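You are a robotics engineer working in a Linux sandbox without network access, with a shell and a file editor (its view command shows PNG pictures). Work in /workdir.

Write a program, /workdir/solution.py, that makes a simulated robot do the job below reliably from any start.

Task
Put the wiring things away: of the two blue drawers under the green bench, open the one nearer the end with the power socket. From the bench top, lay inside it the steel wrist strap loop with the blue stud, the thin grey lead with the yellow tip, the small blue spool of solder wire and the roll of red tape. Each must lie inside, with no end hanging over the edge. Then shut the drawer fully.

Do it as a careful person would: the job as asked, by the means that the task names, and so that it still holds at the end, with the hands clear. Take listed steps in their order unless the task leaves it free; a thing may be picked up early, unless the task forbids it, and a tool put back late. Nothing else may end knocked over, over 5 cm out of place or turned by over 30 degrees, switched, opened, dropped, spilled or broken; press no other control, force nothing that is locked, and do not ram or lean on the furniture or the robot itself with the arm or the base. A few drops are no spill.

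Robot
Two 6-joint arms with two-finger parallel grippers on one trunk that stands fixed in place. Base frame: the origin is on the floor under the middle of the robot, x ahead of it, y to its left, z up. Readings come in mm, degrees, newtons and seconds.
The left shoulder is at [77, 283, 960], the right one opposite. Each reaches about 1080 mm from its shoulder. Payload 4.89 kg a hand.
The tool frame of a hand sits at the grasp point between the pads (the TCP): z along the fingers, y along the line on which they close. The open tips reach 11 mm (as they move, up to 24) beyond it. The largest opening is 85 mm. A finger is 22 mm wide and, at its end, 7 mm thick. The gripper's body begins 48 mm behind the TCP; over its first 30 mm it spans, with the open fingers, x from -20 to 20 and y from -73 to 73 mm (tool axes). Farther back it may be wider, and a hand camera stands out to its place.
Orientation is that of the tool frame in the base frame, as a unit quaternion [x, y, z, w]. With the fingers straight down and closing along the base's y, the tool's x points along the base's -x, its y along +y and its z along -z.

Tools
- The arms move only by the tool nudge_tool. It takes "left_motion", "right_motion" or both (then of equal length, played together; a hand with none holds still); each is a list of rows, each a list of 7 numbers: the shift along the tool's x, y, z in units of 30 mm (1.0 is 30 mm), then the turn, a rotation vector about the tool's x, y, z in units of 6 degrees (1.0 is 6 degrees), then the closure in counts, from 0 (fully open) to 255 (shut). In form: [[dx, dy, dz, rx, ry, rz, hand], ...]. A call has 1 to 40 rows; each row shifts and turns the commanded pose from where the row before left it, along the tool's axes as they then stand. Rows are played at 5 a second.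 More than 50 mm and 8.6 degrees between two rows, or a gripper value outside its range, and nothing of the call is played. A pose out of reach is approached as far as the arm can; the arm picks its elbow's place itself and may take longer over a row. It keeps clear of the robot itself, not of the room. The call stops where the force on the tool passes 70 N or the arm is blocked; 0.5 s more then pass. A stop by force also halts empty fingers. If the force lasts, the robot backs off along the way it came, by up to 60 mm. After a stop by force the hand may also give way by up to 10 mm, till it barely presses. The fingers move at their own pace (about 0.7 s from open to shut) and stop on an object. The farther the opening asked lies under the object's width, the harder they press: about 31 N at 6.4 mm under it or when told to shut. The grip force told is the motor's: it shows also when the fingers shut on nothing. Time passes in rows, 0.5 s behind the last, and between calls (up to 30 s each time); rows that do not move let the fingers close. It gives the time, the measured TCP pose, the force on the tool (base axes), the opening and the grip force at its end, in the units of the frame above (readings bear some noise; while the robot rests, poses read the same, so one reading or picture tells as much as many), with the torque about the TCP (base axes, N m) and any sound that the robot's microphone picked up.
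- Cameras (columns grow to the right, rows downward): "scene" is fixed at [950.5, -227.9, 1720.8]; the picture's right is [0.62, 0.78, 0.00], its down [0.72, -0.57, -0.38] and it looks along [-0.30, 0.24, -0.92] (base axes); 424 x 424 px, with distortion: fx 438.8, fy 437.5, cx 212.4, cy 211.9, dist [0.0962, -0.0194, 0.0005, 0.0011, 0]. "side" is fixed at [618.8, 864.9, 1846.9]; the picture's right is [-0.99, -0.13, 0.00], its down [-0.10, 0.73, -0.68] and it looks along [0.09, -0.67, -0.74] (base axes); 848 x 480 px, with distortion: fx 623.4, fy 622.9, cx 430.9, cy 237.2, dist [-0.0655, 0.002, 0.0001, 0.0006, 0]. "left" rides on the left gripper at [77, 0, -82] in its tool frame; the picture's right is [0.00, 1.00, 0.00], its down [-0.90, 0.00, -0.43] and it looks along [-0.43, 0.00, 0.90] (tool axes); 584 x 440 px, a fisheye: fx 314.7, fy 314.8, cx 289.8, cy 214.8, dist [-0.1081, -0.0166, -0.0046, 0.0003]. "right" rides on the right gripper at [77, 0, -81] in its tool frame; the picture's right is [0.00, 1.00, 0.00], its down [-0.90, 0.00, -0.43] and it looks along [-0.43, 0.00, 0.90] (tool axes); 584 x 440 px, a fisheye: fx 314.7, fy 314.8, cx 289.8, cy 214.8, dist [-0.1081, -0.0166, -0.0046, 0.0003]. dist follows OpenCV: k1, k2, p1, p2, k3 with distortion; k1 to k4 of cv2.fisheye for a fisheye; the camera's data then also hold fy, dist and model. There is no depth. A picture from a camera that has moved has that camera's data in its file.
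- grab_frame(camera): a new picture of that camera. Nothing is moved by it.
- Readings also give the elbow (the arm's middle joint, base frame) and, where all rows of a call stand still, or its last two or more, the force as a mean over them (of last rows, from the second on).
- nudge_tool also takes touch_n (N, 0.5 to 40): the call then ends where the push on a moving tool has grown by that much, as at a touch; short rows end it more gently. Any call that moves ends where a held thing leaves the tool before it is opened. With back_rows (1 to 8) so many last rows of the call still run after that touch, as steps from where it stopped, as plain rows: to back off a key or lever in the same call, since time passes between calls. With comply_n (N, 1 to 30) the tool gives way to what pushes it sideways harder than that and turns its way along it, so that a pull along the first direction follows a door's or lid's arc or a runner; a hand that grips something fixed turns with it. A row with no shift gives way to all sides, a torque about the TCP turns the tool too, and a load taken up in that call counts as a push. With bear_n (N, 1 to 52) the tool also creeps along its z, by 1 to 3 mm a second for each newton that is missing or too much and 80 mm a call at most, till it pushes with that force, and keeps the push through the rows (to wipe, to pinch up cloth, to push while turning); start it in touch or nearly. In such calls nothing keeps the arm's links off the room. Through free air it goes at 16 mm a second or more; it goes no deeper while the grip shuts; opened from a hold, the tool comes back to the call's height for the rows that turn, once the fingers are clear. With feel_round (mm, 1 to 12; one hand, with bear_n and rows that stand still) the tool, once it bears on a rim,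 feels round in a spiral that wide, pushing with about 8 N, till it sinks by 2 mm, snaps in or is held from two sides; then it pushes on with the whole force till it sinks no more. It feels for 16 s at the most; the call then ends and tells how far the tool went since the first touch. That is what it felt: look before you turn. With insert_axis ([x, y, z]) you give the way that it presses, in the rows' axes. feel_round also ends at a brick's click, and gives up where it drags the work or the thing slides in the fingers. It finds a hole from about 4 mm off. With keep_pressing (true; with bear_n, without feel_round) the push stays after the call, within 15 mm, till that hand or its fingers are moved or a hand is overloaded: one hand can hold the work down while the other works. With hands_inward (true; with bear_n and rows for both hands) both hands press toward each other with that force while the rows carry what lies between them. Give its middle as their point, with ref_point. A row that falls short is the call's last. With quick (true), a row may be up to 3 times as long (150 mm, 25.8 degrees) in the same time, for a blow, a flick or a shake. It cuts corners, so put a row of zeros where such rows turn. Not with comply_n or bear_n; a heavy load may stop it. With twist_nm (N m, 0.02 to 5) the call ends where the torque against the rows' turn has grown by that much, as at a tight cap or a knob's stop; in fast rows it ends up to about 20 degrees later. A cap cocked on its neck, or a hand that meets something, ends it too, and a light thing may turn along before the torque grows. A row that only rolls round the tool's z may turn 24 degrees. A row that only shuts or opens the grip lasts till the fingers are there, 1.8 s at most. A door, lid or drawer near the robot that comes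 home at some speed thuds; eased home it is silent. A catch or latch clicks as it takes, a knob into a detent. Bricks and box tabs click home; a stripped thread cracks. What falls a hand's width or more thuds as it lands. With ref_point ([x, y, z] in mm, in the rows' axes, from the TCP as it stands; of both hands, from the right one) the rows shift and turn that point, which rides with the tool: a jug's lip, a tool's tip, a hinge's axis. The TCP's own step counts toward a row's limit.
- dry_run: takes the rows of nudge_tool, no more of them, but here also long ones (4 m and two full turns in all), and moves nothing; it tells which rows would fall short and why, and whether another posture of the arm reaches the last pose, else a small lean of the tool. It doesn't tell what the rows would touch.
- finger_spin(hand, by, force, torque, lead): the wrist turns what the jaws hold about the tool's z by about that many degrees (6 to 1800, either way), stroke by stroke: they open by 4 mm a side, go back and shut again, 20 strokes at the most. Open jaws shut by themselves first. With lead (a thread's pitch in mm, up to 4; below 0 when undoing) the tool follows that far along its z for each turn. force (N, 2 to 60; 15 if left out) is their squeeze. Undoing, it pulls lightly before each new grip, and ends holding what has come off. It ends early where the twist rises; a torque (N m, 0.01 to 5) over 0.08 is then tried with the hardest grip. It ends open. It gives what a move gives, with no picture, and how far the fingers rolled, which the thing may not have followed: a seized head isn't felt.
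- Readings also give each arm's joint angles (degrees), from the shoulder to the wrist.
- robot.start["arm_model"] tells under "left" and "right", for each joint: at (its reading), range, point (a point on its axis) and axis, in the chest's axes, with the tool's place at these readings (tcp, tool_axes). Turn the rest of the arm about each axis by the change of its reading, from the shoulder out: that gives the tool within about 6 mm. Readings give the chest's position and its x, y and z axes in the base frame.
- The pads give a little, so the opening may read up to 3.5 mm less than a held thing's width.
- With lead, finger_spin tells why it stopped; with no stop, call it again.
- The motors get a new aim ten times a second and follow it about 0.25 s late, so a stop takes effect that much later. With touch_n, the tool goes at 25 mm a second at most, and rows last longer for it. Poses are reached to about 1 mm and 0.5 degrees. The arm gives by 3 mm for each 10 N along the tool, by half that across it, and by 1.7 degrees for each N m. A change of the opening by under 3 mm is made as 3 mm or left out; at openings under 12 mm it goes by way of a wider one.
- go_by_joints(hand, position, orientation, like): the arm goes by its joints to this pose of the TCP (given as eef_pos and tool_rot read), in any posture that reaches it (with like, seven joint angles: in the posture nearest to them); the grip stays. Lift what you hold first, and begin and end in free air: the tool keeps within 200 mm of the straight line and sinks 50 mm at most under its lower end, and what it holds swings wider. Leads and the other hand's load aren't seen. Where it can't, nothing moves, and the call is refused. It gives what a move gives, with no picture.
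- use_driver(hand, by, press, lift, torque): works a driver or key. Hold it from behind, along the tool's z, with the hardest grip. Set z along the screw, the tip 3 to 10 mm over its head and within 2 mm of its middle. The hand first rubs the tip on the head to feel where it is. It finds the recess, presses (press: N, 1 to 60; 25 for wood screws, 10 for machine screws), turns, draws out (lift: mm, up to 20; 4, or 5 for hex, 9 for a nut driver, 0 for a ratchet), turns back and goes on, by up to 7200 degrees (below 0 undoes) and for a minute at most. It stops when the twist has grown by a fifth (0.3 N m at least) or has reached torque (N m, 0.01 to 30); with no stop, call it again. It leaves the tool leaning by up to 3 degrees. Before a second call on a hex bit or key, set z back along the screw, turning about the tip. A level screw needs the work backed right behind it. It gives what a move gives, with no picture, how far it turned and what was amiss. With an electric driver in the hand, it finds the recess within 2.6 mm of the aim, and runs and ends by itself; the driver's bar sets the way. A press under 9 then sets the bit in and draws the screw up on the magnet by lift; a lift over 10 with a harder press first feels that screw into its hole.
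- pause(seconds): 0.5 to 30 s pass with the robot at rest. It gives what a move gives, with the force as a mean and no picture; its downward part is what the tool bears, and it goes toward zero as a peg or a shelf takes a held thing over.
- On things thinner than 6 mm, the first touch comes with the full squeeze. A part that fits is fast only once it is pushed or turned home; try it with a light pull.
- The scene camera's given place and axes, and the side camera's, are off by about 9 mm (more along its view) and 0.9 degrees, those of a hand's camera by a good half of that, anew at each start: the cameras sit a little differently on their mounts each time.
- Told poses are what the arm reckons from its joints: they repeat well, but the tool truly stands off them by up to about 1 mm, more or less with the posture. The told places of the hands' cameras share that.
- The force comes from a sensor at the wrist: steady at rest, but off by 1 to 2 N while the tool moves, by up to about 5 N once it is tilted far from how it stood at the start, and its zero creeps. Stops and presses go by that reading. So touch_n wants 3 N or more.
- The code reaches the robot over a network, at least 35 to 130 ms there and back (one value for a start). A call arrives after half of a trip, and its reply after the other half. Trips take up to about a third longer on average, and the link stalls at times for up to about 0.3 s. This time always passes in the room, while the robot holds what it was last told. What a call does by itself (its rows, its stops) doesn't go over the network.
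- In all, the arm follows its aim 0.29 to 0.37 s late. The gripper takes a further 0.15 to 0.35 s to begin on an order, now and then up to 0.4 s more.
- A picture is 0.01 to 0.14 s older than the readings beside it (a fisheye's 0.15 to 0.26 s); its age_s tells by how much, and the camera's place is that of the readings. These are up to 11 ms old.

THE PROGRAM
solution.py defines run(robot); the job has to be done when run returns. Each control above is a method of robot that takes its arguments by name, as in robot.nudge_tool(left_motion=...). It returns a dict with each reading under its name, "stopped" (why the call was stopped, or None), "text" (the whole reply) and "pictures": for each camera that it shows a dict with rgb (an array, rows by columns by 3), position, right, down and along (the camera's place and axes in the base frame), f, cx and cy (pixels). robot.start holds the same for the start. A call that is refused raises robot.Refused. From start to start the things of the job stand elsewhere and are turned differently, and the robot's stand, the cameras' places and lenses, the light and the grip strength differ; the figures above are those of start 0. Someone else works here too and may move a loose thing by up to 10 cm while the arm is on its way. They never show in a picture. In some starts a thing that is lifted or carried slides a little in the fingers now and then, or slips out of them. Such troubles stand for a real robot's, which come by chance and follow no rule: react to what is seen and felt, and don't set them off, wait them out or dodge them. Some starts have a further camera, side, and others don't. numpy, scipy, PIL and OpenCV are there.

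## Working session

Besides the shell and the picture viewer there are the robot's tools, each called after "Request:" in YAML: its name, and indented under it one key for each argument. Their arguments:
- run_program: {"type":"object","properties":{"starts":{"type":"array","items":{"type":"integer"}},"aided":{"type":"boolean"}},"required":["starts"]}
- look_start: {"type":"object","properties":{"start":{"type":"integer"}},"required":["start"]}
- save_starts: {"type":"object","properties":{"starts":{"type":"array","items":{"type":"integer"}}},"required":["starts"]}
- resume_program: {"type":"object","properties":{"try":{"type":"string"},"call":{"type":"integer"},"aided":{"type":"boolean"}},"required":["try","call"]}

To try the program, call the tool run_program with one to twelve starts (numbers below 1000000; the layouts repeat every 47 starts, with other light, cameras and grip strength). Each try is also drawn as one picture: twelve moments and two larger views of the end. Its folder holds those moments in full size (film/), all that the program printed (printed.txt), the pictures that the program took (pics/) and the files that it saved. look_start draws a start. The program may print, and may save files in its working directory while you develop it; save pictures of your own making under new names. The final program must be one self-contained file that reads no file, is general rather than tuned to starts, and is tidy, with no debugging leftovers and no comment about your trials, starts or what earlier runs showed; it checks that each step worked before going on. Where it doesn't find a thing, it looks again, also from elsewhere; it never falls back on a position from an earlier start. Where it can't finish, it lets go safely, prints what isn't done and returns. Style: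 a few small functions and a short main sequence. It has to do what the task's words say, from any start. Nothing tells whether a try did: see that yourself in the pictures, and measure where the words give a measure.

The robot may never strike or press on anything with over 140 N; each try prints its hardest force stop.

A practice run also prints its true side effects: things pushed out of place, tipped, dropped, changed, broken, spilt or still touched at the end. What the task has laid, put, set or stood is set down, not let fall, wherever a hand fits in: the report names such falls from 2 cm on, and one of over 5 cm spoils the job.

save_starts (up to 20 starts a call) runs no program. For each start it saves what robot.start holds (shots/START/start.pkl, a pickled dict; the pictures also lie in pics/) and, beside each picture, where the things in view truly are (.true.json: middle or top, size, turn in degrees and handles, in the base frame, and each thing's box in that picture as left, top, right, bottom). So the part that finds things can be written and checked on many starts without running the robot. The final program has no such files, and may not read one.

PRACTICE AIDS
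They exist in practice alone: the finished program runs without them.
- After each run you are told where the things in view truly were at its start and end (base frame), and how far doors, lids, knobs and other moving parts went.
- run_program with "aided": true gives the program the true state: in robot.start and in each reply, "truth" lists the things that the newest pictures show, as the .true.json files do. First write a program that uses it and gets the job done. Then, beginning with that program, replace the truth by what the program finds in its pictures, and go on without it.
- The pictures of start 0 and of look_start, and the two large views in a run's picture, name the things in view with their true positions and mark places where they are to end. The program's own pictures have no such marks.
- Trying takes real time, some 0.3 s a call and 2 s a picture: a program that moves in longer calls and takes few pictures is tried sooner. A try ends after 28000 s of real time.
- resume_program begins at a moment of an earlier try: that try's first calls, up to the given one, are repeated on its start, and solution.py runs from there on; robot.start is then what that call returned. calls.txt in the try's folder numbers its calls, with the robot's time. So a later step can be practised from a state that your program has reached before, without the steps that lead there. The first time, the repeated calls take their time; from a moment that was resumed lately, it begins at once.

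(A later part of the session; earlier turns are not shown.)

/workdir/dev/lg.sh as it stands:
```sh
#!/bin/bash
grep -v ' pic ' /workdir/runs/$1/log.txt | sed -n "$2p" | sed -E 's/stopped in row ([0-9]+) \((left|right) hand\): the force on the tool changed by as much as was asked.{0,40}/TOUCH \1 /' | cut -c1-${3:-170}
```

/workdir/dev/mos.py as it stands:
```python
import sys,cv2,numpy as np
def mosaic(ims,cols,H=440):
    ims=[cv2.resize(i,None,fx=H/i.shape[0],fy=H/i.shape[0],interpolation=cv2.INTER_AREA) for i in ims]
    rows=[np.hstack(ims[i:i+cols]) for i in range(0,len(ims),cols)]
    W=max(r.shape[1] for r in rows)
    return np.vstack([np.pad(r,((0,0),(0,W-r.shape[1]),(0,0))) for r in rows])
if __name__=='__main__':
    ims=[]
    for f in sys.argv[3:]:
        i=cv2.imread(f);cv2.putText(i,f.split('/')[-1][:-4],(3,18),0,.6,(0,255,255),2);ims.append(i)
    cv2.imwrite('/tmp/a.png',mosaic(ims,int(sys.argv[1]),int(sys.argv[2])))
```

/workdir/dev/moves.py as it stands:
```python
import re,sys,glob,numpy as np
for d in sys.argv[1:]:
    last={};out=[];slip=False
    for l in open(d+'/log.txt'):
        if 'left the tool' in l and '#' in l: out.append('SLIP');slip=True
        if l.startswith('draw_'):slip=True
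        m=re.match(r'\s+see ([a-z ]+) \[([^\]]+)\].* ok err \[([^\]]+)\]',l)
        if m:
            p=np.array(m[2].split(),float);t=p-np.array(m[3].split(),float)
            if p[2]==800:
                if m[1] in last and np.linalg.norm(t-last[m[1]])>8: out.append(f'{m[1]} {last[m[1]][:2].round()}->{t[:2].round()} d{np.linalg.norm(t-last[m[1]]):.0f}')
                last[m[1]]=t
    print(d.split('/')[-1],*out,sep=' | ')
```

Request:
run_program:
  starts: [24,4,25,38,41,20,3,46]
  aided: true

```text
start 24: the program ran to its end; ended at 357 s after 193 calls; force stops 0; side effects: none; picture: runs/010_start24/film.png
truly, at the start (base frame, mm): links drawer middle [893.0, 216.0, 633.0], slid to 0.0 (shut 0.0, open 363.0); steel wrist band middle [957.0, -94.0, 808.0], turned -146.0 degrees; crimped lead middle [1062.0, -70.0, 804.0], turned -74.0 degrees; solder wire spool middle [768.0, -68.0, 818.0], turned 76.0 degrees; insulating tape middle [817.0, 243.0, 809.0], turned 133.0 degrees; battery link middle [766.0, 557.0, 809.0], turned -88.0 degrees; battery link middle [802.0, 553.0, 809.0], turned -83.0 degrees; heat gun switch middle [982.0, 331.0, 977.0], slid to 0.0 (shut 0.0, open 14.0); links tray middle [818.0, 562.0, 820.0], turned -86.0 degrees; battery link middle [837.0, 556.0, 809.0], turned -84.0 degrees; battery link middle [871.0, 565.0, 809.0], turned -87.0 degrees; heat gun middle [1010.0, 268.0, 885.0], turned -66.0 degrees
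truly, at the end (base frame, mm): links drawer middle [893.0, 216.0, 633.0], slid to 0.0 (shut 0.0, open 363.0); steel wrist band middle [795.0, 317.0, 613.0], turned -62.0 degrees; crimped lead middle [842.0, 119.0, 609.0], turned 94.0 degrees; solder wire spool middle [872.0, 127.0, 627.0], turned -9.0 degrees; insulating tape middle [933.0, 318.0, 614.0], turned -177.0 degrees
truly, parts that move: links drawer slides from 0 (shut) to 363 (open) mm: 0 at the start, 0 to 342.6 on the way, 0 at the end; heat gun switch slides from 0 (shut) to 14 (open) mm: 0 at the start, 0 to 0 on the way, 0 at the end; continuity tester power switch turns from 0 (shut) to 90 (open) degrees: 0 at the start, 0 to 0 on the way, 0 at the end; continuity tester lid turns from 0 (shut) to 85 (open) degrees: -0 at the start, -0 to -0 on the way, -0 at the end; continuity tester start button slides from 0 (shut) to 4 (open) mm: -0 at the start, -0 to -0 on the way, -0 at the end
All four lie in the shut drawer.

start 4: the program ran to its end; ended at 352 s after 181 calls; force stops 0; side effects: none; picture: runs/010_start4/film.png
truly, at the start (base frame, mm): links drawer middle [845.0, 209.0, 633.0], slid to 0.0 (shut 0.0, open 363.0); steel wrist band middle [799.0, 96.0, 808.0], turned 17.0 degrees; crimped lead middle [782.0, -18.0, 804.0], turned -131.0 degrees; solder wire spool middle [1047.0, 77.0, 818.0], turned -164.0 degrees; insulating tape middle [838.0, 368.0, 809.0], turned -160.0 degrees; battery link middle [732.0, 555.0, 809.0], turned -90.0 degrees; battery link middle [767.0, 549.0, 809.0], turned -85.0 degrees; links tray middle [784.0, 557.0, 820.0], turned -88.0 degrees; battery link middle [802.0, 551.0, 809.0], turned -86.0 degrees; battery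 link middle [837.0, 559.0, 809.0], turned -89.0 degrees; heat gun switch middle [938.0, 320.0, 977.0], slid to 0.0 (shut 0.0, open 14.0)
truly, at the end (base frame, mm): links drawer middle [845.0, 209.0, 633.0], slid to 0.0 (shut 0.0, open 363.0); steel wrist band middle [742.0, 312.0, 613.0], turned 167.0 degrees; crimped lead middle [867.0, 315.0, 609.0], turned 123.0 degrees; solder wire spool middle [759.0, 60.0, 623.0], turned 79.0 degrees; insulating tape middle [940.0, 72.0, 614.0], turned -117.0 degrees
truly, parts that move: links drawer slides from 0 (shut) to 363 (open) mm: 0 at the start, 0 to 338.7 on the way, 0 at the end; heat gun switch slides from 0 (shut) to 14 (open) mm: 0 at the start, 0 to 0 on the way, 0 at the end; continuity tester power switch turns from 0 (shut) to 90 (open) degrees: 0 at the start, 0 to 0 on the way, 0 at the end; continuity tester lid turns from 0 (shut) to 85 (open) degrees: -0 at the start, -0 to -0 on the way, -0 at the end; continuity tester start button slides from 0 (shut) to 4 (open) mm: -0 at the start, -0 to -0 on the way, -0 at the end
All four lie in the shut drawer.

start 25: the program ran to its end; ended at 348 s after 186 calls; force stops 0; side effects: none; picture: runs/010_start25/film.png
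truly, at the start (base frame, mm): links drawer middle [621.0, -576.0, 633.0], slid to 0.0 (shut 0.0, open 363.0); steel wrist band middle [455.0, -605.0, 808.0], turned -163.0 degrees; crimped lead middle [316.0, -647.0, 804.0], turned -141.0 degrees; solder wire spool middle [693.0, -841.0, 818.0], turned -142.0 degrees; insulating tape middle [626.0, -364.0, 809.0], turned -57.0 degrees; heat gun switch middle [766.0, -582.0, 977.0], slid to 0.0 (shut 0.0, open 14.0); heat gun middle [732.0, -641.0, 885.0], turned -120.0 degrees; continuity tester power switch middle [555.0, -956.0, 846.0], turned to 0.0 degrees (shut 0.0, open 90.0)
truly, at the end (base frame, mm): links drawer middle [621.0, -576.0, 633.0], slid to 0.0 (shut 0.0, open 363.0); steel wrist band middle [648.0, -436.0, 613.0], turned -107.0 degrees; crimped lead middle [716.0, -533.0, 611.0], turned -110.0 degrees; solder wire spool middle [751.0, -559.0, 623.0], turned -82.0 degrees; insulating tape middle [628.0, -624.0, 623.0], turned -13.0 degrees; loose-sleeved battery link middle [297.0, -968.0, 805.0], turned -140.0 degrees; continuity tester power switch middle [555.0, -956.0, 846.0], turned to 0.0 degrees (shut 0.0, open 90.0); heat gun middle [732.0, -641.0, 885.0], turned -120.0 degrees; heat gun switch middle [766.0, -582.0, 977.0], slid to 0.0 (shut 0.0, open 14.0); continuity tester start button middle [475.0, -1032.0, 852.0], slid to -0.0 (shut 0.0, open 4.0); loose-sleeved battery link middle [342.0, -1021.0, 805.0], turned -140.0 degrees
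truly, parts that move: links drawer slides from 0 (shut) to 363 (open) mm: 0 at the start, 0 to 335.8 on the way, 0 at the end; heat gun switch slides from 0 (shut) to 14 (open) mm: 0 at the start, 0 to 0 on the way, 0 at the end; continuity tester power switch turns from 0 (shut) to 90 (open) degrees: 0 at the start, 0 to 0 on the way, 0 at the end; continuity tester start button slides from 0 (shut) to 4 (open) mm: -0 at the start, -0 to -0 on the way, -0 at the end; continuity tester lid turns from 0 (shut) to 85 (open) degrees: -0 at the start, -0 to -0 on the way, -0 at the end
A try to put away the wrist strap failed: the fingers do not hold it
All four lie in the shut drawer.

start 38: the program ran to its end; ended at 321 s after 171 calls; force stops 0; side effects: none; picture: runs/010_start38/film.png
truly, at the start (base frame, mm): links drawer middle [795.0, -442.0, 633.0], slid to 0.0 (shut 0.0, open 363.0); steel wrist band middle [671.0, -715.0, 808.0], turned -97.0 degrees; crimped lead middle [721.0, -556.0, 804.0], turned 178.0 degrees; solder wire spool middle [945.0, -674.0, 818.0], turned -130.0 degrees; insulating tape middle [645.0, -390.0, 809.0], turned 45.0 degrees; loose-sleeved battery link middle [542.0, -882.0, 805.0], turned -130.0 degrees; continuity tester power switch middle [794.0, -827.0, 846.0], turned to 0.0 degrees (shut 0.0, open 90.0)
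truly, at the end (base frame, mm): links drawer middle [795.0, -442.0, 633.0], slid to -0.0 (shut 0.0, open 363.0); steel wrist band middle [799.0, -301.0, 613.0], turned -75.0 degrees; crimped lead middle [739.0, -505.0, 609.0], turned 94.0 degrees; solder wire spool middle [777.0, -602.0, 623.0], turned 157.0 degrees; insulating tape middle [901.0, -348.0, 614.0], turned -30.0 degrees; loose-sleeved battery link middle [542.0, -882.0, 805.0], turned -130.0 degrees; hardener cup middle [376.0, -1017.0, 847.0], turned -100.0 degrees; loose-sleeved battery link middle [595.0, -928.0, 805.0], turned -130.0 degrees
truly, parts that move: links drawer slides from 0 (shut) to 363 (open) mm: 0 at the start, 0 to 339.1 on the way, -0 at the end; continuity tester power switch turns from 0 (shut) to 90 (open) degrees: 0 at the start, 0 to 0 on the way, 0 at the end; heat gun switch slides from 0 (shut) to 14 (open) mm: 0 at the start, 0 to 0 on the way, 0 at the end; continuity tester lid turns from 0 (shut) to 85 (open) degrees: -0 at the start, -0 to -0 on the way, -0 at the end; continuity tester start button slides from 0 (shut) to 4 (open) mm: -0 at the start, -0 to -0 on the way, -0 at the end
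All four lie in the shut drawer.

start 41: the program ran to its end; ended at 2899 s after 1713 calls; force stops 0; side effects: none; picture: runs/010_start41/film.png
truly, at the start (base frame, mm): links drawer middle [782.0, -496.0, 633.0], slid to 0.0 (shut 0.0, open 363.0); steel wrist band middle [802.0, -724.0, 808.0], turned -177.0 degrees; crimped lead middle [372.0, -784.0, 804.0], turned -50.0 degrees; solder wire spool middle [754.0, -812.0, 818.0], turned 119.0 degrees; insulating tape middle [742.0, -475.0, 809.0], turned -152.0 degrees; loose-sleeved battery link middle [516.0, -929.0, 805.0], turned -132.0 degrees; continuity tester power switch middle [770.0, -881.0, 846.0], turned to 0.0 degrees (shut 0.0, open 90.0); heat gun middle [901.0, -544.0, 885.0], turned -112.0 degrees; heat gun switch middle [926.0, -481.0, 977.0], slid to 0.0 (shut 0.0, open 14.0)
truly, at the end (base frame, mm): links drawer middle [782.0, -496.0, 633.0], slid to 0.0 (shut 0.0, open 363.0); steel wrist band middle [696.0, -546.0, 613.0], turned -49.0 degrees; crimped lead middle [871.0, -456.0, 609.0], turned 78.0 degrees; solder wire spool middle [699.0, -624.0, 633.0], turned -32.0 degrees; insulating tape middle [786.0, -354.0, 614.0], turned 162.0 degrees; loose-sleeved battery link middle [516.0, -929.0, 805.0], turned -132.0 degrees
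truly, parts that move: links drawer slides from 0 (shut) to 363 (open) mm: 0 at the start, 0 to 339.9 on the way, 0 at the end; continuity tester power switch turns from 0 (shut) to 90 (open) degrees: 0 at the start, 0 to 0 on the way, 0 at the end; heat gun switch slides from 0 (shut) to 14 (open) mm: 0 at the start, 0 to 0 on the way, 0 at the end; continuity tester lid turns from 0 (shut) to 85 (open) degrees: -0 at the start, -0 to -0 on the way, -0 at the end; continuity tester start button slides from 0 (shut) to 4 (open) mm: -0 at the start, -0 to -0 on the way, -0 at the end
A try to put away the wrist strap failed: the right hand did not arrive: stopped in row 7 (right hand): the held thing left the tool; the commanded pose is now the measured one
A try to put away the solder spool failed: it is not to be seen in the drawer
A try to put away the solder spool failed: it does not lie where a hand can lift it
A try to put away the solder spool failed: it does not lie where a hand can lift it
A try to put away the solder spool failed: it is not to be seen in the drawer
A try to put away the solder spool failed: it is not in sight
A try to put away the solder spool failed: it is not in sight
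Not done: the solder spool is not in the drawer.

start 20: the program ran to its end; ended at 364 s after 183 calls; force stops 0; side effects: none; picture: runs/010_start20/film.png
truly, at the start (base frame, mm): links drawer middle [842.0, 238.0, 633.0], slid to 0.0 (shut 0.0, open 363.0); steel wrist band middle [1028.0, 0.0, 808.0], turned -127.0 degrees; links drawer compartment top [886.0, 240.0, 605.0], turned -88.0 degrees; crimped lead middle [779.0, -261.0, 804.0], turned 55.0 degrees; solder wire spool middle [858.0, 29.0, 818.0], turned 151.0 degrees; insulating tape middle [971.0, 112.0, 809.0], turned -117.0 degrees; battery link middle [727.0, 583.0, 809.0], turned -90.0 degrees; battery link middle [763.0, 578.0, 809.0], turned -85.0 degrees; heat gun switch middle [935.0, 349.0, 977.0], slid to 0.0 (shut 0.0, open 14.0); links tray middle [779.0, 586.0, 820.0], turned -88.0 degrees; battery link middle [797.0, 580.0, 809.0], turned -86.0 degrees; battery link middle [832.0, 588.0, 809.0], turned -89.0 degrees; heat gun middle [961.0, 286.0, 885.0], turned -68.0 degrees
truly, at the end (base frame, mm): links drawer middle [842.0, 238.0, 633.0], slid to -0.0 (shut 0.0, open 363.0); steel wrist band middle [938.0, 105.0, 615.0], turned 139.0 degrees; links drawer compartment top [886.0, 240.0, 605.0], turned -88.0 degrees; crimped lead middle [865.0, 351.0, 609.0], turned -58.0 degrees; solder wire spool middle [806.0, 173.0, 623.0], turned 27.0 degrees; insulating tape middle [743.0, 348.0, 614.0], turned 5.0 degrees
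truly, parts that move: links drawer slides from 0 (shut) to 363 (open) mm: 0 at the start, 0 to 336.8 on the way, -0 at the end; heat gun switch slides from 0 (shut) to 14 (open) mm: 0 at the start, 0 to 0 on the way, 0 at the end; continuity tester power switch turns from 0 (shut) to 90 (open) degrees: 0 at the start, 0 to 0 on the way, 0 at the end; continuity tester lid turns from 0 (shut) to 85 (open) degrees: -0 at the start, -0 to -0 on the way, -0 at the end; continuity tester start button slides from 0 (shut) to 4 (open) mm: -0 at the start, -0 to -0 on the way, -0 at the end
All four lie in the shut drawer.

start 3: the program ran to its end; ended at 379 s after 190 calls; force stops 0; side effects: none; picture: runs/010_start3/film.png
truly, at the start (base frame, mm): links drawer middle [827.0, 88.0, 633.0], slid to 0.0 (shut 0.0, open 363.0); steel wrist band middle [1056.0, -91.0, 808.0], turned -5.0 degrees; crimped lead middle [751.0, -385.0, 804.0], turned -55.0 degrees; solder wire spool middle [961.0, -97.0, 818.0], turned -131.0 degrees; insulating tape middle [682.0, -10.0, 809.0], turned 107.0 degrees; heat gun switch middle [916.0, 203.0, 977.0], slid to 0.0 (shut 0.0, open 14.0); loose-sleeved battery link middle [956.0, -403.0, 805.0], turned -86.0 degrees; battery link middle [700.0, 429.0, 809.0], turned -88.0 degrees; battery link middle [735.0, 425.0, 809.0], turned -83.0 degrees; links tray middle [752.0, 434.0, 820.0], turned -86.0 degrees; heat gun middle [944.0, 141.0, 885.0], turned -66.0 degrees; battery link middle [770.0, 428.0, 809.0], turned -84.0 degrees; loose-sleeved battery link middle [1026.0, -398.0, 805.0], turned -86.0 degrees; hardener cup middle [933.0, -616.0, 847.0], turned -56.0 degrees
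truly, at the end (base frame, mm): links drawer middle [827.0, 88.0, 633.0], slid to 0.0 (shut 0.0, open 363.0); steel wrist band middle [929.0, -42.0, 613.0], turned -55.0 degrees; crimped lead middle [808.0, 36.0, 609.0], turned -101.0 degrees; solder wire spool middle [831.0, 227.0, 623.0], turned -17.0 degrees; insulating tape middle [733.0, 187.0, 614.0], turned -10.0 degrees
truly, parts that move: links drawer slides from 0 (shut) to 363 (open) mm: 0 at the start, 0 to 336.8 on the way, 0 at the end; heat gun switch slides from 0 (shut) to 14 (open) mm: 0 at the start, 0 to 0 on the way, 0 at the end; continuity tester power switch turns from 0 (shut) to 90 (open) degrees: 0 at the start, 0 to 0 on the way, 0 at the end; continuity tester lid turns from 0 (shut) to 85 (open) degrees: -0 at the start, -0 to -0 on the way, -0 at the end; continuity tester start button slides from 0 (shut) to 4 (open) mm: -0 at the start, -0 to -0 on the way, -0 at the end
A try to put away the tape failed: the fingers do not hold it
All four lie in the shut drawer.

start 46: the program ran to its end; ended at 626 s after 327 calls; force stops 0; side effects: none; picture: runs/010_start46/film.png
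truly, at the start (base frame, mm): links drawer middle [854.0, 78.0, 633.0], slid to 0.0 (shut 0.0, open 363.0); steel wrist band middle [1061.0, -67.0, 808.0], turned 74.0 degrees; crimped lead middle [817.0, -50.0, 804.0], turned 127.0 degrees; solder wire spool middle [941.0, -211.0, 818.0], turned -39.0 degrees; insulating tape middle [818.0, 255.0, 809.0], turned -84.0 degrees; battery link middle [753.0, 427.0, 809.0], turned -92.0 degrees; battery link middle [788.0, 420.0, 809.0], turned -87.0 degrees; links tray middle [805.0, 428.0, 820.0], turned -90.0 degrees; battery link middle [823.0, 421.0, 809.0], turned -88.0 degrees; battery link middle [858.0, 427.0, 809.0], turned -91.0 degrees; heat gun switch middle [951.0, 185.0, 977.0], slid to 0.0 (shut 0.0, open 14.0); heat gun middle [974.0, 121.0, 885.0], turned -70.0 degrees
truly, at the end (base frame, mm): links drawer middle [854.0, 78.0, 633.0], slid to -0.0 (shut 0.0, open 363.0); steel wrist band middle [947.0, -60.0, 613.0], turned -28.0 degrees; crimped lead middle [796.0, -24.0, 609.0], turned 75.0 degrees; solder wire spool middle [768.0, 188.0, 623.0], turned 81.0 degrees; insulating tape middle [845.0, -24.0, 614.0], turned 111.0 degrees
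truly, parts that move: links drawer slides from 0 (shut) to 363 (open) mm: 0 at the start, 0 to 337.8 on the way, -0 at the end; heat gun switch slides from 0 (shut) to 14 (open) mm: 0 at the start, 0 to 0 on the way, 0 at the end; continuity tester power switch turns from 0 (shut) to 90 (open) degrees: 0 at the start, 0 to 0 on the way, 0 at the end; continuity tester lid turns from 0 (shut) to 85 (open) degrees: -0 at the start, -0 to -0 on the way, -0 at the end; continuity tester start button slides from 0 (shut) to 4 (open) mm: -0 at the start, -0 to -0 on the way, -0 at the end
A try to put away the wrist strap failed: it is not to be seen in the drawer
A try to put away the wrist strap failed: it is not in sight
A try to put away the wrist strap failed: it is not in sight
All four lie in the shut drawer.
```

```bash
cd /workdir; python dev/moves.py runs/010*; dev/lg.sh 010_start41 '/^put_away sold/,/^put_away tape/' 160 | head -75
```

```text
010_start20
010_start24 | lead [1062.  -70.]->[1023.  -97.] d47
010_start25 | wrist strap [ 460. -604.]->[ 439. -553.] d55
010_start3 | tape [682. -10.]->[718. -47.] d52
010_start38
010_start4
010_start41 | SLIP | wrist strap [ 807. -724.]->[ 798. -687.] d38 | SLIP | solder spool [ 754. -812.]->[ 588. -529.] d328
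010_start46
put_away solder spool
line_up solder spool
  #128 t241 r 15 rows g0  [ 709.4 -775.   901. ] F [-0.1 -0.5 -1.7] w 85.2 
line_up => right tilt 35 turn 320 span 560 roll 1 at [ 750.4 -807.5  825.6] cpu 1.0
pick_up
  #131 t243 r 2 rows g0  [ 722.  -783.2  878.8] F [-0.4 -0.9 -1.4] w 85.2 
  #132 t247 r 15 rows g0 {'touch_n': 6} [ 750.3 -806.8  825.9] F [-0.4 -0.9 -1.6] w 85.2 
  #133 t249 r 1 rows g255  [ 750.2 -806.7  825.9] F [-0.1 -1.2 -1. ] w 55.2 
  #134 t251 r 5 rows g255  [ 726.2 -787.9  870.4] F [-0.1 -0.7 -4.2] w 55.2 
  #136 t256 r 32 rows g255  [ 607.5 -463.6  869. ] F [-1.6 -0.4 -0.4] w 0.0 stopped in row 17 (right hand): the held thing left the tool; the commanded pose is 
look_down_on
  #139 t264 r 35 rows g255  [ 581.5 -439.2 1052.7] F [-0.4 -0.3 -1.3] w 0.0 
  #140 t266 r 1 rows g0  [ 581.5 -439.2 1053.1] F [-0.5 -0.9 -1.5] w 85.2 
    see tape [ 740.5 -474.5  800. ] yaw 0 s0.99 d6.8 ok err [-1.5  0.5 -9. ] tilt 0
look_inside
  #144 t274 r 25 rows g0  [ 522.4 -267.1  878.5] F [ 0.1 -0.4 -0.8] w 85.2 
    see wrist strap [ 439.6 -314.4  605. ] yaw 301 s0.71 d12.0 ok err [-0.1  1.8 -8. ] tilt 0
    see lead [ 577.9 -191.3  605. ] yaw 18 s0.90 d8.4 ok err [-40.1  37.7  -4. ] tilt 90
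put_away TROUBLE it is not to be seen in the drawer
put_away solder spool
line_up solder spool
  #148 t281 r 27 rows g0  [ 761.6 -157.6 1047.5] F [-0.4 -0.9 -1.8] w 85.2 
  #152 t286 r 10 rows g0  [ 989.3 -387.8 1052.2] F [-0.3 -0.8 -1.7] w 85.2 
  #156 t290 r 8 rows g0  [ 841.3 -579.  1052.8] F [-0.1 -0.7 -1.3] w 85.2 
    see tape [ 741.3 -474.8  800. ] yaw 0 s0.99 d7.5 ok err [-0.7  0.2 -9. ] tilt 0
  #160 t294 r 11 rows g0  [ 588.2 -351.8 1047.7] F [-0.2 -1.2 -1.6] w 85.2 
    see tape [ 740.6 -474.6  800. ] yaw 0 s0.99 d7.8 ok err [-1.4  0.4 -9. ] tilt 0
  #164 t302 r 26 rows g0  [ 463.1 -589.2 1071.7] F [-0.1  0.1 -1. ] w 85.2 
  #168 t309 r 23 rows g0  [ 669.  -773.5 1053.6] F [-0.2 -0.7 -1.7] w 85.2 
  #172 t319 r 40 rows g0  [ 512.  -949.1 1054. ] F [ 0.  -0.9 -1.3] w 85.2 
  #173 t321 r 5 rows g0  [ 495.3 -966.7 1053.9] F [-0.1 -0.8 -1.3] w 85.2 
  #177 t326 r 14 rows g0  [ 241.8 -738.8 1047.2] F [-0.8 -1.1 -1.9] w 85.2 
  #180 t331 r 15 rows g0  [ 350.1 -679.8 1090.1] F [-0.3 -0.6 -1.1] w 85.2 
  #182 t338 l 28 rows g105  [ 847.   -61.4 1049.2] F [ 0.4 -1.   0.2] w 49.5 
  #183 t339 l 1 rows g0  [ 847.2  -61.4 1049. ] F [ 0.4 -1.2  0.3] w 85.2 
  #186 t347 l 24 rows g0  [ 353.   681.3 1091.6] F [ 0.2 -0.5  0.2] w 85.2 
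  #188 t356 r 40 rows g0  [ 945.4 -324.9 1053.2] F [-0.2 -0.8 -1.6] w 85.2 
  #189 t357 r 3 rows g0  [ 976.4 -306.1 1051.1] F [-0.5 -1.  -2. ] w 85.2 
  #193 t361 r 7 rows g0  [ 928.5 -483.4 1053.1] F [ 0.  -0.9 -1.4] w 85.2 
    see tape [ 740.4 -475.   800. ] yaw 0 s0.99 d8.3 ok err [-1.6 -0.  -9. ] tilt 0
  #197 t365 r 11 rows g0  [ 675.7 -253.8 1047.5] F [-0.6 -1.2 -1.8] w 85.2 
    see tape [ 741.2 -475.   800. ] yaw 0 s1.00 d8.5 ok err [-0.8  0.  -9. ] tilt 0
  #201 t370 r 9 rows g0  [ 500.6 -448.6 1048.5] F [-0.6 -1.2 -1.5] w 85.2 
    see tape [ 739.9 -474.8  800. ] yaw 0 s0.94 d9.9 ok err [-2.1  0.2 -9. ] tilt 0
  #205 t374 r 11 rows g0  [ 755.2 -676.7 1054.1] F [-0.8 -0.9 -1.5] w 85.2 
  #209 t384 r 40 rows g0  [ 601.9 -848.3 1053.8] F [-0.3 -0.7 -1.5] w 85.2 
  #210 t386 r 6 rows g0  [ 581.6 -870.1 1053.9] F [-0.4 -0.8 -1.2] w 85.2 
  #214 t394 r 25 rows g0  [ 377.4 -686.4 1071.9] F [-0.2 -0.5 -1.1] w 85.2 
    see solder spool [ 597.2 -522.8  800. ] yaw 0 s0.72 d15.7 ok err [  9.2   6.2 -28. ] tilt 90
  #218 t399 r 10 rows g0  [ 596.2 -522.2  912. ] F [ 0.  -0.4 -1.4] w 85.2 
look_down_on
  #222 t406 r 24 rows g0  [ 571.5 -500.3 1053.8] F [-0.4 -1.1 -1.6] w 85.2 
    see tape [ 740.1 -474.8  800. ] yaw 0 s0.96 d7.7 ok err [-1.9  0.2 -9. ] tilt 0
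  #226 t411 r 12 rows g0  [ 760.9 -157.  1047.1] F [-0.8 -1.1 -1.9] w 85.2 
  #230 t415 r 10 rows g0  [ 989.2 -386.9 1053. ] F [-0.3 -0.7 -1.6] w 85.2 
  #234 t419 r 8 rows g0  [ 842.2 -579.9 1053. ] F [-0.2 -0.6 -1.5] w 85.2 
    see tape [ 741.4 -474.5  800. ] yaw 0 s1.00 d7.5 ok err [-0.6  0.5 -9. ] tilt 0
  #238 t424 r 11 rows g0  [ 588.4 -351.1 1049. ] F [-0.6 -1.4 -1.7] w 85.2 
    see tape [ 740.9 -474.4  800. ] yaw 0 s0.99 d7.8 ok err [-1.1  0.6 -9. ] tilt 0
  #242 t431 r 26 rows g0  [ 462.8 -589.4 1071.5] F [-0.2 -0.1 -0.8] w 85.2 
  #246 t438 r 23 rows g0  [ 669.1 -772.8 1052.6] F [-0.1 -0.8 -1.6] w 85.2 
  #250 t449 r 40 rows g0  [ 511.9 -949.2 1052.3] F [-0.3 -0.8 -1.8] w 85.2 
  #251 t450 r 5 rows g0  [ 495.5 -967.3 1052.3] F [ 0.  -0.9 -1.5] w 85.2 
  #255 t456 r 14 rows g0  [ 242.  -739.5 1045.7] F [-0.5 -1.7 -1.9] w 85.2 
  #258 t461 r 15 rows g0  [ 349.4 -679.6 1090.3] F [-0.5 -0.7 -1. ] w 85.2 
  #260 t467 l 24 rows g0  [ 850.6  -59.5 1044.6] F [ 0.7 -1.   0.4] w 85.2 
  #263 t474 l 24 rows g0  [ 351.9  681.  1087.7] F [ 0.1 -0.8  0. ] w 85.2 
  #265 t482 r 40 rows g0  [ 942.5 -320.6 1057.5] F [-0.5 -0.9 -1.4] w 85.2 
  #266 t484 r 3 rows g0  [ 973.4 -302.3 1055.3] F [-0.2 -1.  -1.8] w 85.2 
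  #270 t488 r 7 rows g0  [ 929.3 -482.7 1052.8] F [-0.2 -0.7 -2. ] w 85.2 
    see tape [ 740.7 -474.9  800. ] yaw 0 s0.99 d8.3 ok err [-1.3  0.1 -9. ] tilt 0
  #274 t492 r 11 rows g0  [ 674.7 -255.2 1046.8] F [-0.5 -1.4 -1.8] w 85.2 
    see tape [ 741.  -474.6  800. ] yaw 0 s1.00 d8.5 ok err [-1.   0.4 -9. ] tilt 0
  #278 t496 r 9 rows g0  [ 502.  -449.8 1046.9] F [-0.5 -0.9 -1.9] w 85.2 
    see tape [ 739.6 -474.5  800. ] yaw 0 s0.95 d9.5 ok err [-2.4  0.5 -9. ] tilt 0
```

```bash
cd /workdir && dev/lg.sh 010_start46 '/^put_away wrist/,/^put_away lead/' 160 | head -28; grep 'see wrist' runs/010_start46/log.txt | tail -4
```

```text
put_away wrist strap
line_up wrist strap
  #71 t129 l 18 rows g0  [ 350.7  680.7 1087. ] F [ 0.1 -0.1 -0.2] w 85.2 
  #73 t135 r 24 rows g0  [1007.6 -118.2  878.2] F [-1.1  2.2 -1.1] w 85.2 
    see wrist strap [1061.1  -68.8  800. ] yaw 84 s0.98 d4.2 ok err [ 1.5  3.  -8. ] tilt 0
line_up => right tilt 50 turn 319 span 809 roll 154 at [1057.1  -72.6  822.6] cpu 0.6
pick_up
  #76 t138 r 2 rows g0  [1021.  -106.7  864.6] F [-1.   1.7 -1.1] w 85.2 
  #77 t142 r 15 rows g0 {'touch_n': 6} [1056.7  -73.   823.5] F [-1.1  2.5 -1.1] w 85.2 
  #78 t144 r 1 rows g255  [1056.7  -73.1  823.6] F [-1.3  2.5 -1.3] w 63.2 
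  #79 t146 r 6 rows g255  [1017.4 -109.2  867. ] F [-0.6  3.  -1.9] w 63.2 
  #81 t155 r 40 rows g255  [738.7 -18.4 866.3] F [-1.8 -0.1 -3.1] w 63.2 
  #82 t159 r 18 rows g255  [570.2   5.8 685. ] F [-2.3 -0.4 -3.1] w 63.2 
  #83 t161 r 5 rows g255  [602.4 -54.2 652.3] F [-2.7 -0.6 -2.7] w 63.2 
set_down
  #84 t163 r 10 rows g255 {'touch_n': 4} [602.8 -54.  628.8] F [-2.4  0.1 -1.9] w 63.2 TOUCH 10 
  #85 t165 r 1 rows g30  [602.8 -54.  628.8] F [-2.3 -0.2 -2.3] w 74.8 
  #86 t167 r 7 rows g30  [568.4   6.2 686.7] F [-2.2 -0.5 -2.8] w 74.8 
set_down => aim z 627.6 cpu 0.0
look_inside
  #88 t171 r 19 rows g30  [510.   76.9 878.3] F [ 0.5 -0.2 -0.6] w 74.8 
  #89 t173 r 1 rows g0  [510.4  76.1 878. ] F [ 0.3 -0.4 -0.3] w 84.8 
    see wrist strap [603.3 -57.3 605. ] yaw 340 s0.57 d16.7 NO err [-1.3  0.4 -8. ] tilt 0
put_away TROUBLE it is not to be seen in the drawer
put_away wrist strap
line_up wrist strap
  #92 t179 r 22 rows g0  [ 350.1 -679.8 1092.2] F [ 0.5 -0.1 -0.2] w 84.8 
  #94 t183 l 17 rows g0  [ 616.5  388.7 1048.2] F [ 3.7 -3.6  1.5] w 85.2 
    see wrist strap [603.3 -57.3 605. ] yaw 340 s0.57 d16.7 NO err [-1.3  0.4 -8. ] tilt 0
    see wrist strap [602.1 -55.9 605. ] yaw 332 s0.69 d14.2 ok err [-2.5  1.7 -8. ] tilt 0
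    see wrist strap [602.9 -57.2 605. ] yaw 341 s0.64 d15.4 ok err [-1.7  0.5 -8. ] tilt 0
    see wrist strap [601.8 -56.6 605. ] yaw 338 s0.75 d13.2 ok err [-2.8  1.1 -8. ] tilt 0
```

```bash
cd /workdir && cp -r runs/010_* data/; du -sh data; grep -n 'see solder\|^pick_up\|line_up =>\|^set_down' runs/010_start41/log.txt | cut -c1-130 | tail -32; ls runs/010_start41/pics/*.png | wc -l; python dev/mos.py 4 300 $(ls runs/010_start41/pics/*t.png | sed -n '23p;28,30p;37p;40,42p')
```

```text
478M	data
139:line_up => right tilt 35 turn 320 span 560 roll 1 at [ 750.4 -807.5  825.6] cpu 1.0
140:pick_up
202:    see solder spool [ 597.2 -522.8  800. ] yaw 0 s0.72 d15.7 ok err [  9.2   6.2 -28. ] tilt 90
251:    see solder spool [ 597.3 -522.5  800. ] yaw 0 s0.71 d15.8 ok err [  9.3   6.5 -28. ] tilt 90
300:    see solder spool [ 597.  -522.6  800. ] yaw 0 s0.72 d15.6 ok err [  9.    6.4 -28. ] tilt 90
349:    see solder spool [ 597.3 -522.7  800. ] yaw 0 s0.73 d15.4 ok err [  9.3   6.3 -28. ] tilt 90
398:    see solder spool [ 597.2 -523.1  800. ] yaw 0 s0.70 d15.9 ok err [  9.2   5.9 -28. ] tilt 90
447:    see solder spool [ 597.3 -522.9  800. ] yaw 0 s0.72 d15.6 ok err [  9.3   6.1 -28. ] tilt 90
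496:    see solder spool [ 597.3 -522.7  800. ] yaw 0 s0.73 d15.4 ok err [  9.3   6.3 -28. ] tilt 90
545:    see solder spool [ 597.3 -523.   800. ] yaw 0 s0.70 d16.1 ok err [  9.3   6.  -28. ] tilt 90
598:    see solder spool [ 597.1 -522.7  800. ] yaw 0 s0.72 d15.5 ok err [  9.1   6.3 -28. ] tilt 90
647:    see solder spool [ 597.2 -522.5  800. ] yaw 0 s0.72 d15.6 ok err [  9.2   6.5 -28. ] tilt 90
660:    see solder spool [ 577.4 -528.   800. ] yaw 0 s0.60 d18.1 ok err [-10.6   1.  -28. ] tilt 90
710:    see solder spool [ 597.2 -522.3  800. ] yaw 0 s0.70 d16.0 ok err [  9.2   6.7 -28. ] tilt 90
759:    see solder spool [ 597. -523.  800.] yaw 0 s0.71 d15.8 ok err [  9.   6. -28.] tilt 90
808:    see solder spool [ 596.9 -522.6  800. ] yaw 0 s0.70 d16.0 ok err [  8.9   6.4 -28. ] tilt 90
857:    see solder spool [ 597.2 -522.7  800. ] yaw 0 s0.69 d16.1 ok err [  9.2   6.3 -28. ] tilt 90
906:    see solder spool [ 597.3 -522.7  800. ] yaw 0 s0.68 d16.4 ok err [  9.3   6.3 -28. ] tilt 90
920:line_up => right tilt 0 turn 320 span 580 roll -156 at [ 741.9 -473.8  821.2] cpu 1.0
921:pick_up
928:set_down
932:set_down => aim z 626.2 cpu 0.0
981:    see solder spool [ 597.2 -522.5  800. ] yaw 0 s0.71 d15.8 ok err [  9.2   6.5 -28. ] tilt 90
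1024:    see solder spool [ 596.8 -522.7  800. ] yaw 0 s0.74 d15.3 ok err [  8.8   6.3 -28. ] tilt 90
1047:    see solder spool [ 593.8 -524.7  800. ] yaw 0 s0.60 d21.8 ok err [  5.8   4.3 -28. ] tilt 90
1050:    see solder spool [ 581.  -529.5  800. ] yaw 0 s0.66 d10.5 ok err [ -7.   -0.5 -28. ] tilt 90
1053:    see solder spool [ 583.4 -529.   800. ] yaw 0 s0.53 d12.9 ok err [ -4.6  -0.  -28. ] tilt 90
1054:line_up => right tilt 0 turn 0 span 431 roll 154 at [ 583.4 -529.   822.9] cpu 22.2
1055:pick_up
1063:set_down
1067:set_down => aim z 627.9 cpu 0.0
1074:    see solder spool [ 447.5 -401.2  605. ] yaw 0 s0.58 d15.8 NO err [ -1.5  -3.2 -28. ] tilt 90
381
```

View /tmp/a.png

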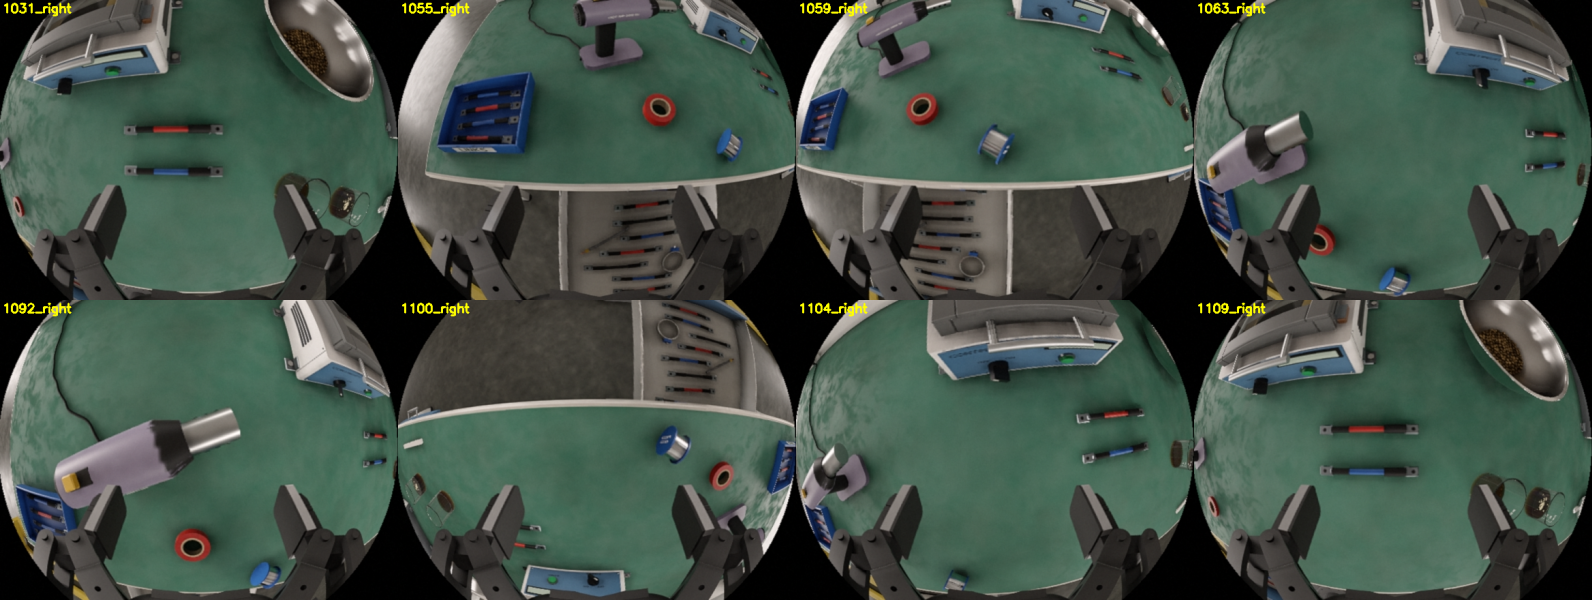

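```bash
cd /workdir && cat > dev/last.sh <<'E'
#!/bin/bash
cd /workdir; L=""; for d in runs/$1*; do L="$L $(ls $d/pics/*t.png | sort -V | tail -1)"; done; echo $L | tr ' ' '\n' | cut -d/ -f2 | xargs; python dev/mos.py ${2:-4} ${3:-330} $L
E
chmod +x dev/last.sh; dev/last.sh 010
```

```text
010_start20 010_start24 010_start25 010_start3 010_start38 010_start4 010_start41 010_start46
```

View /tmp/a.png

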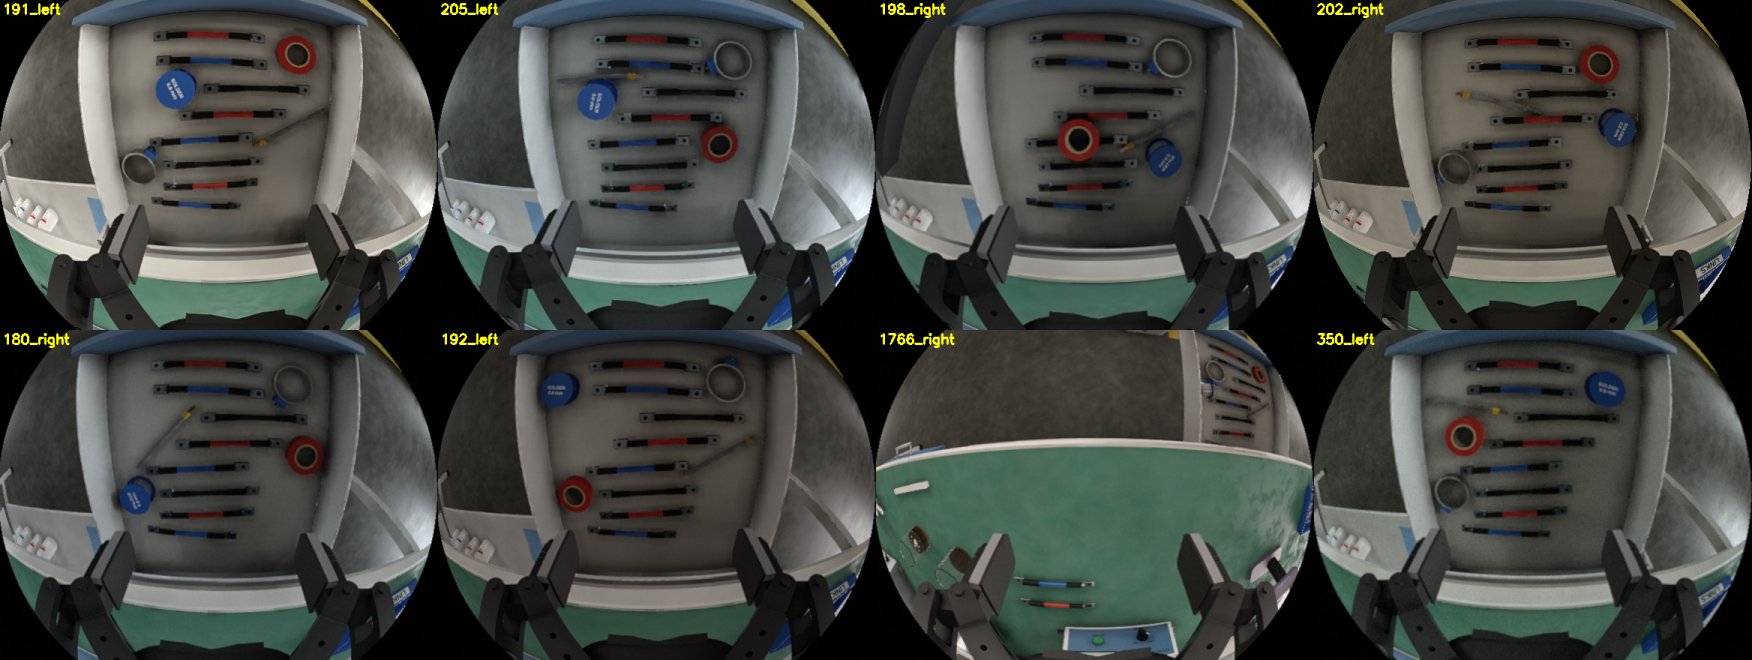

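```bash
cd /workdir && dev/lg.sh 010_start25 '/^put_away wrist/,/TROUBLE/' 150 | head -16;  dev/lg.sh 010_start3 '/^put_away tape/,/TROUBLE/' 150 | head -18; dev/lg.sh 010_start25 '/^put_away tape/,/^put_away wr/' 150 | head -24
```

```text
put_away wrist strap
line_up wrist strap
  #70 t124 l 27 rows g0  [ 354.   681.4 1085.7] F [ 0.  -0.4 -0.6] w 85.1 
  #72 t127 r 8 rows g0  [ 460.3 -600.8  910.8] F [-0.4 -0.5  0. ] w 85.1 
    see wrist strap [ 459.7 -602.9  800. ] yaw 188 s0.96 d4.5 ok err [-0.1  0.6 -8. ] tilt 0
    see lead [ 311.5 -649.   800. ] yaw 219 s1.00 d7.9 ok err [-4.5 -2.  -4. ] tilt 0
  #76 t131 r 5 rows g0  [ 459.5 -603.2  910.9] F [-0.3  0.1 -0.4] w 85.1 
    see wrist strap [ 459.7 -603.2  800. ] yaw 187 s0.98 d4.1 ok err [-0.1  0.4 -8. ] tilt 0
    see lead [ 312.3 -648.9  800. ] yaw 219 s0.99 d8.1 ok err [-3.7 -1.9 -4. ] tilt 0
line_up => right tilt 0 turn 180 span 335 roll 130 at [ 459.7 -603.2  820.6] cpu 1.4
pick_up
  #79 t133 r 2 rows g0  [ 459.4 -603.1  885.3] F [-0.5 -0.3  0. ] w 85.1 
  #80 t136 r 14 rows g0 {'touch_n': 6} [ 459.9 -603.   826.2] F [ 0.  -0.7  1.7] w 85.1 TOUCH 14 
  #81 t138 r 4 rows g0  [ 459.3 -602.8  865.5] F [-0.5  0.1 -1.1] w 85.1 
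pick_up TROUBLE the fingers do not hold it
put_away wrist strap
put_away tape
line_up tape
  #135 t257 r 21 rows g0  [ 351.5 -680.2 1091.7] F [ 0.3  0.6 -0.3] w 85.1 
  #137 t262 l 21 rows g0  [684.6 -10.4 910.8] F [0.  0.3 1. ] w 85.1 
    see tape [682.4 -10.3 800. ] yaw 0 s1.00 d3.6 ok err [ 0.4 -0.3 -9. ] tilt 0
line_up => left tilt 0 turn 270 span 653 roll -114 at [682.4 -10.3 821.2] cpu 1.0
pick_up
  #140 t265 l 2 rows g0  [682.5 -10.5 885.4] F [0.  0.6 1.4] w 85.1 
  #141 t268 l 14 rows g0 {'touch_n': 6} [683.3 -10.8 828.1] F [-0.1  0.2  2.5] w 85.1 TOUCH 14 
  #142 t270 l 4 rows g0  [682.6  -9.8 866.1] F [0.  0.4 0.1] w 85.1 
pick_up TROUBLE the fingers do not hold it
put_away tape
line_up tape
  #148 t287 l 25 rows g0  [ 349.8  680.4 1089.6] F [0.3 0.1 0.4] w 85.1 
  #150 t293 r 20 rows g0  [719.  -48.8 910.8] F [ 0.2  0.4 -0.4] w 85.1 
    see tape [717.7 -47.2 800. ] yaw 0 s1.00 d3.9 ok err [-0.3 -0.2 -9. ] tilt 0
line_up => right tilt 0 turn 90 span 652 roll 109 at [717.7 -47.2 821.2] cpu 1.0
pick_up
put_away tape
line_up tape
  #147 t267 r 8 rows g0  [ 626.8 -364.   909.7] F [-0.4  0.3 -0.5] w 85.1 
    see tape [ 625.5 -364.7  800. ] yaw 0 s1.00 d3.7 ok err [-0.5 -0.7 -9. ] tilt 0
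line_up => right tilt 0 turn 130 span 464 roll 42 at [ 625.5 -364.7  821.2] cpu 1.2
pick_up
  #150 t270 r 2 rows g0  [ 625.9 -364.8  886.6] F [ 0.4 -0.1 -0.2] w 85.1 
  #151 t273 r 15 rows g0 {'touch_n': 6} [ 625.9 -364.8  820.9] F [ 0.2 -0.3  0.2] w 85.1 
  #152 t276 r 1 rows g255  [ 625.9 -364.8  821. ] F [ 0.5 -0.2  0.3] w 61.6 
  #153 t277 r 4 rows g255  [ 625.6 -364.8  866.5] F [ 0.4 -0.2 -1.5] w 61.6 
  #155 t283 r 24 rows g255  [ 414.8 -371.9  716. ] F [ 0.1  0.1 -0.5] w 61.6 
  #156 t284 r 4 rows g255  [ 416.5 -372.1  651.5] F [ 0.2  0.1 -0.3] w 61.6 
set_down
  #157 t287 r 11 rows g255 {'touch_n': 4} [ 416.2 -372.   636.8] F [0.1 0.  0.7] w 61.6 TOUCH 8 
  #158 t288 r 1 rows g33  [ 416.1 -372.   636.8] F [0.2 0.1 0.1] w 74.4 
  #159 t290 r 7 rows g33  [ 416.  -372.1  726.7] F [ 0.2 -0.3 -1. ] w 74.4 
set_down => aim z 626.2 cpu 0.0
look_inside
  #161 t293 r 8 rows g33  [ 399.  -316.3  878.6] F [ 0.6 -0.4 -1.1] w 74.4 
  #162 t294 r 1 rows g0  [ 399.  -316.3  878.7] F [ 0.9  0.  -1. ] w 85.1 
    see wrist strap [ 432.8 -174.3  605. ] yaw 246 s0.98 d6.9 ok err [-0.7 -1.1 -8. ] tilt 0
    see lead [ 430.1 -312.5  605. ] yaw 345 s0.90 d8.3 ok err [-69.9 -36.5  -6. ] tilt 2
    see solder spool [ 533.5 -303.   605. ] yaw 0 s0.99 d7.8 ok err [ -1.5  -1.  -18. ] tilt 0
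    see tape [ 410.3 -369.1  605. ] yaw 0 s0.64 d13.9 ok err [ -1.7  -2.1 -18. ] tilt 17
```

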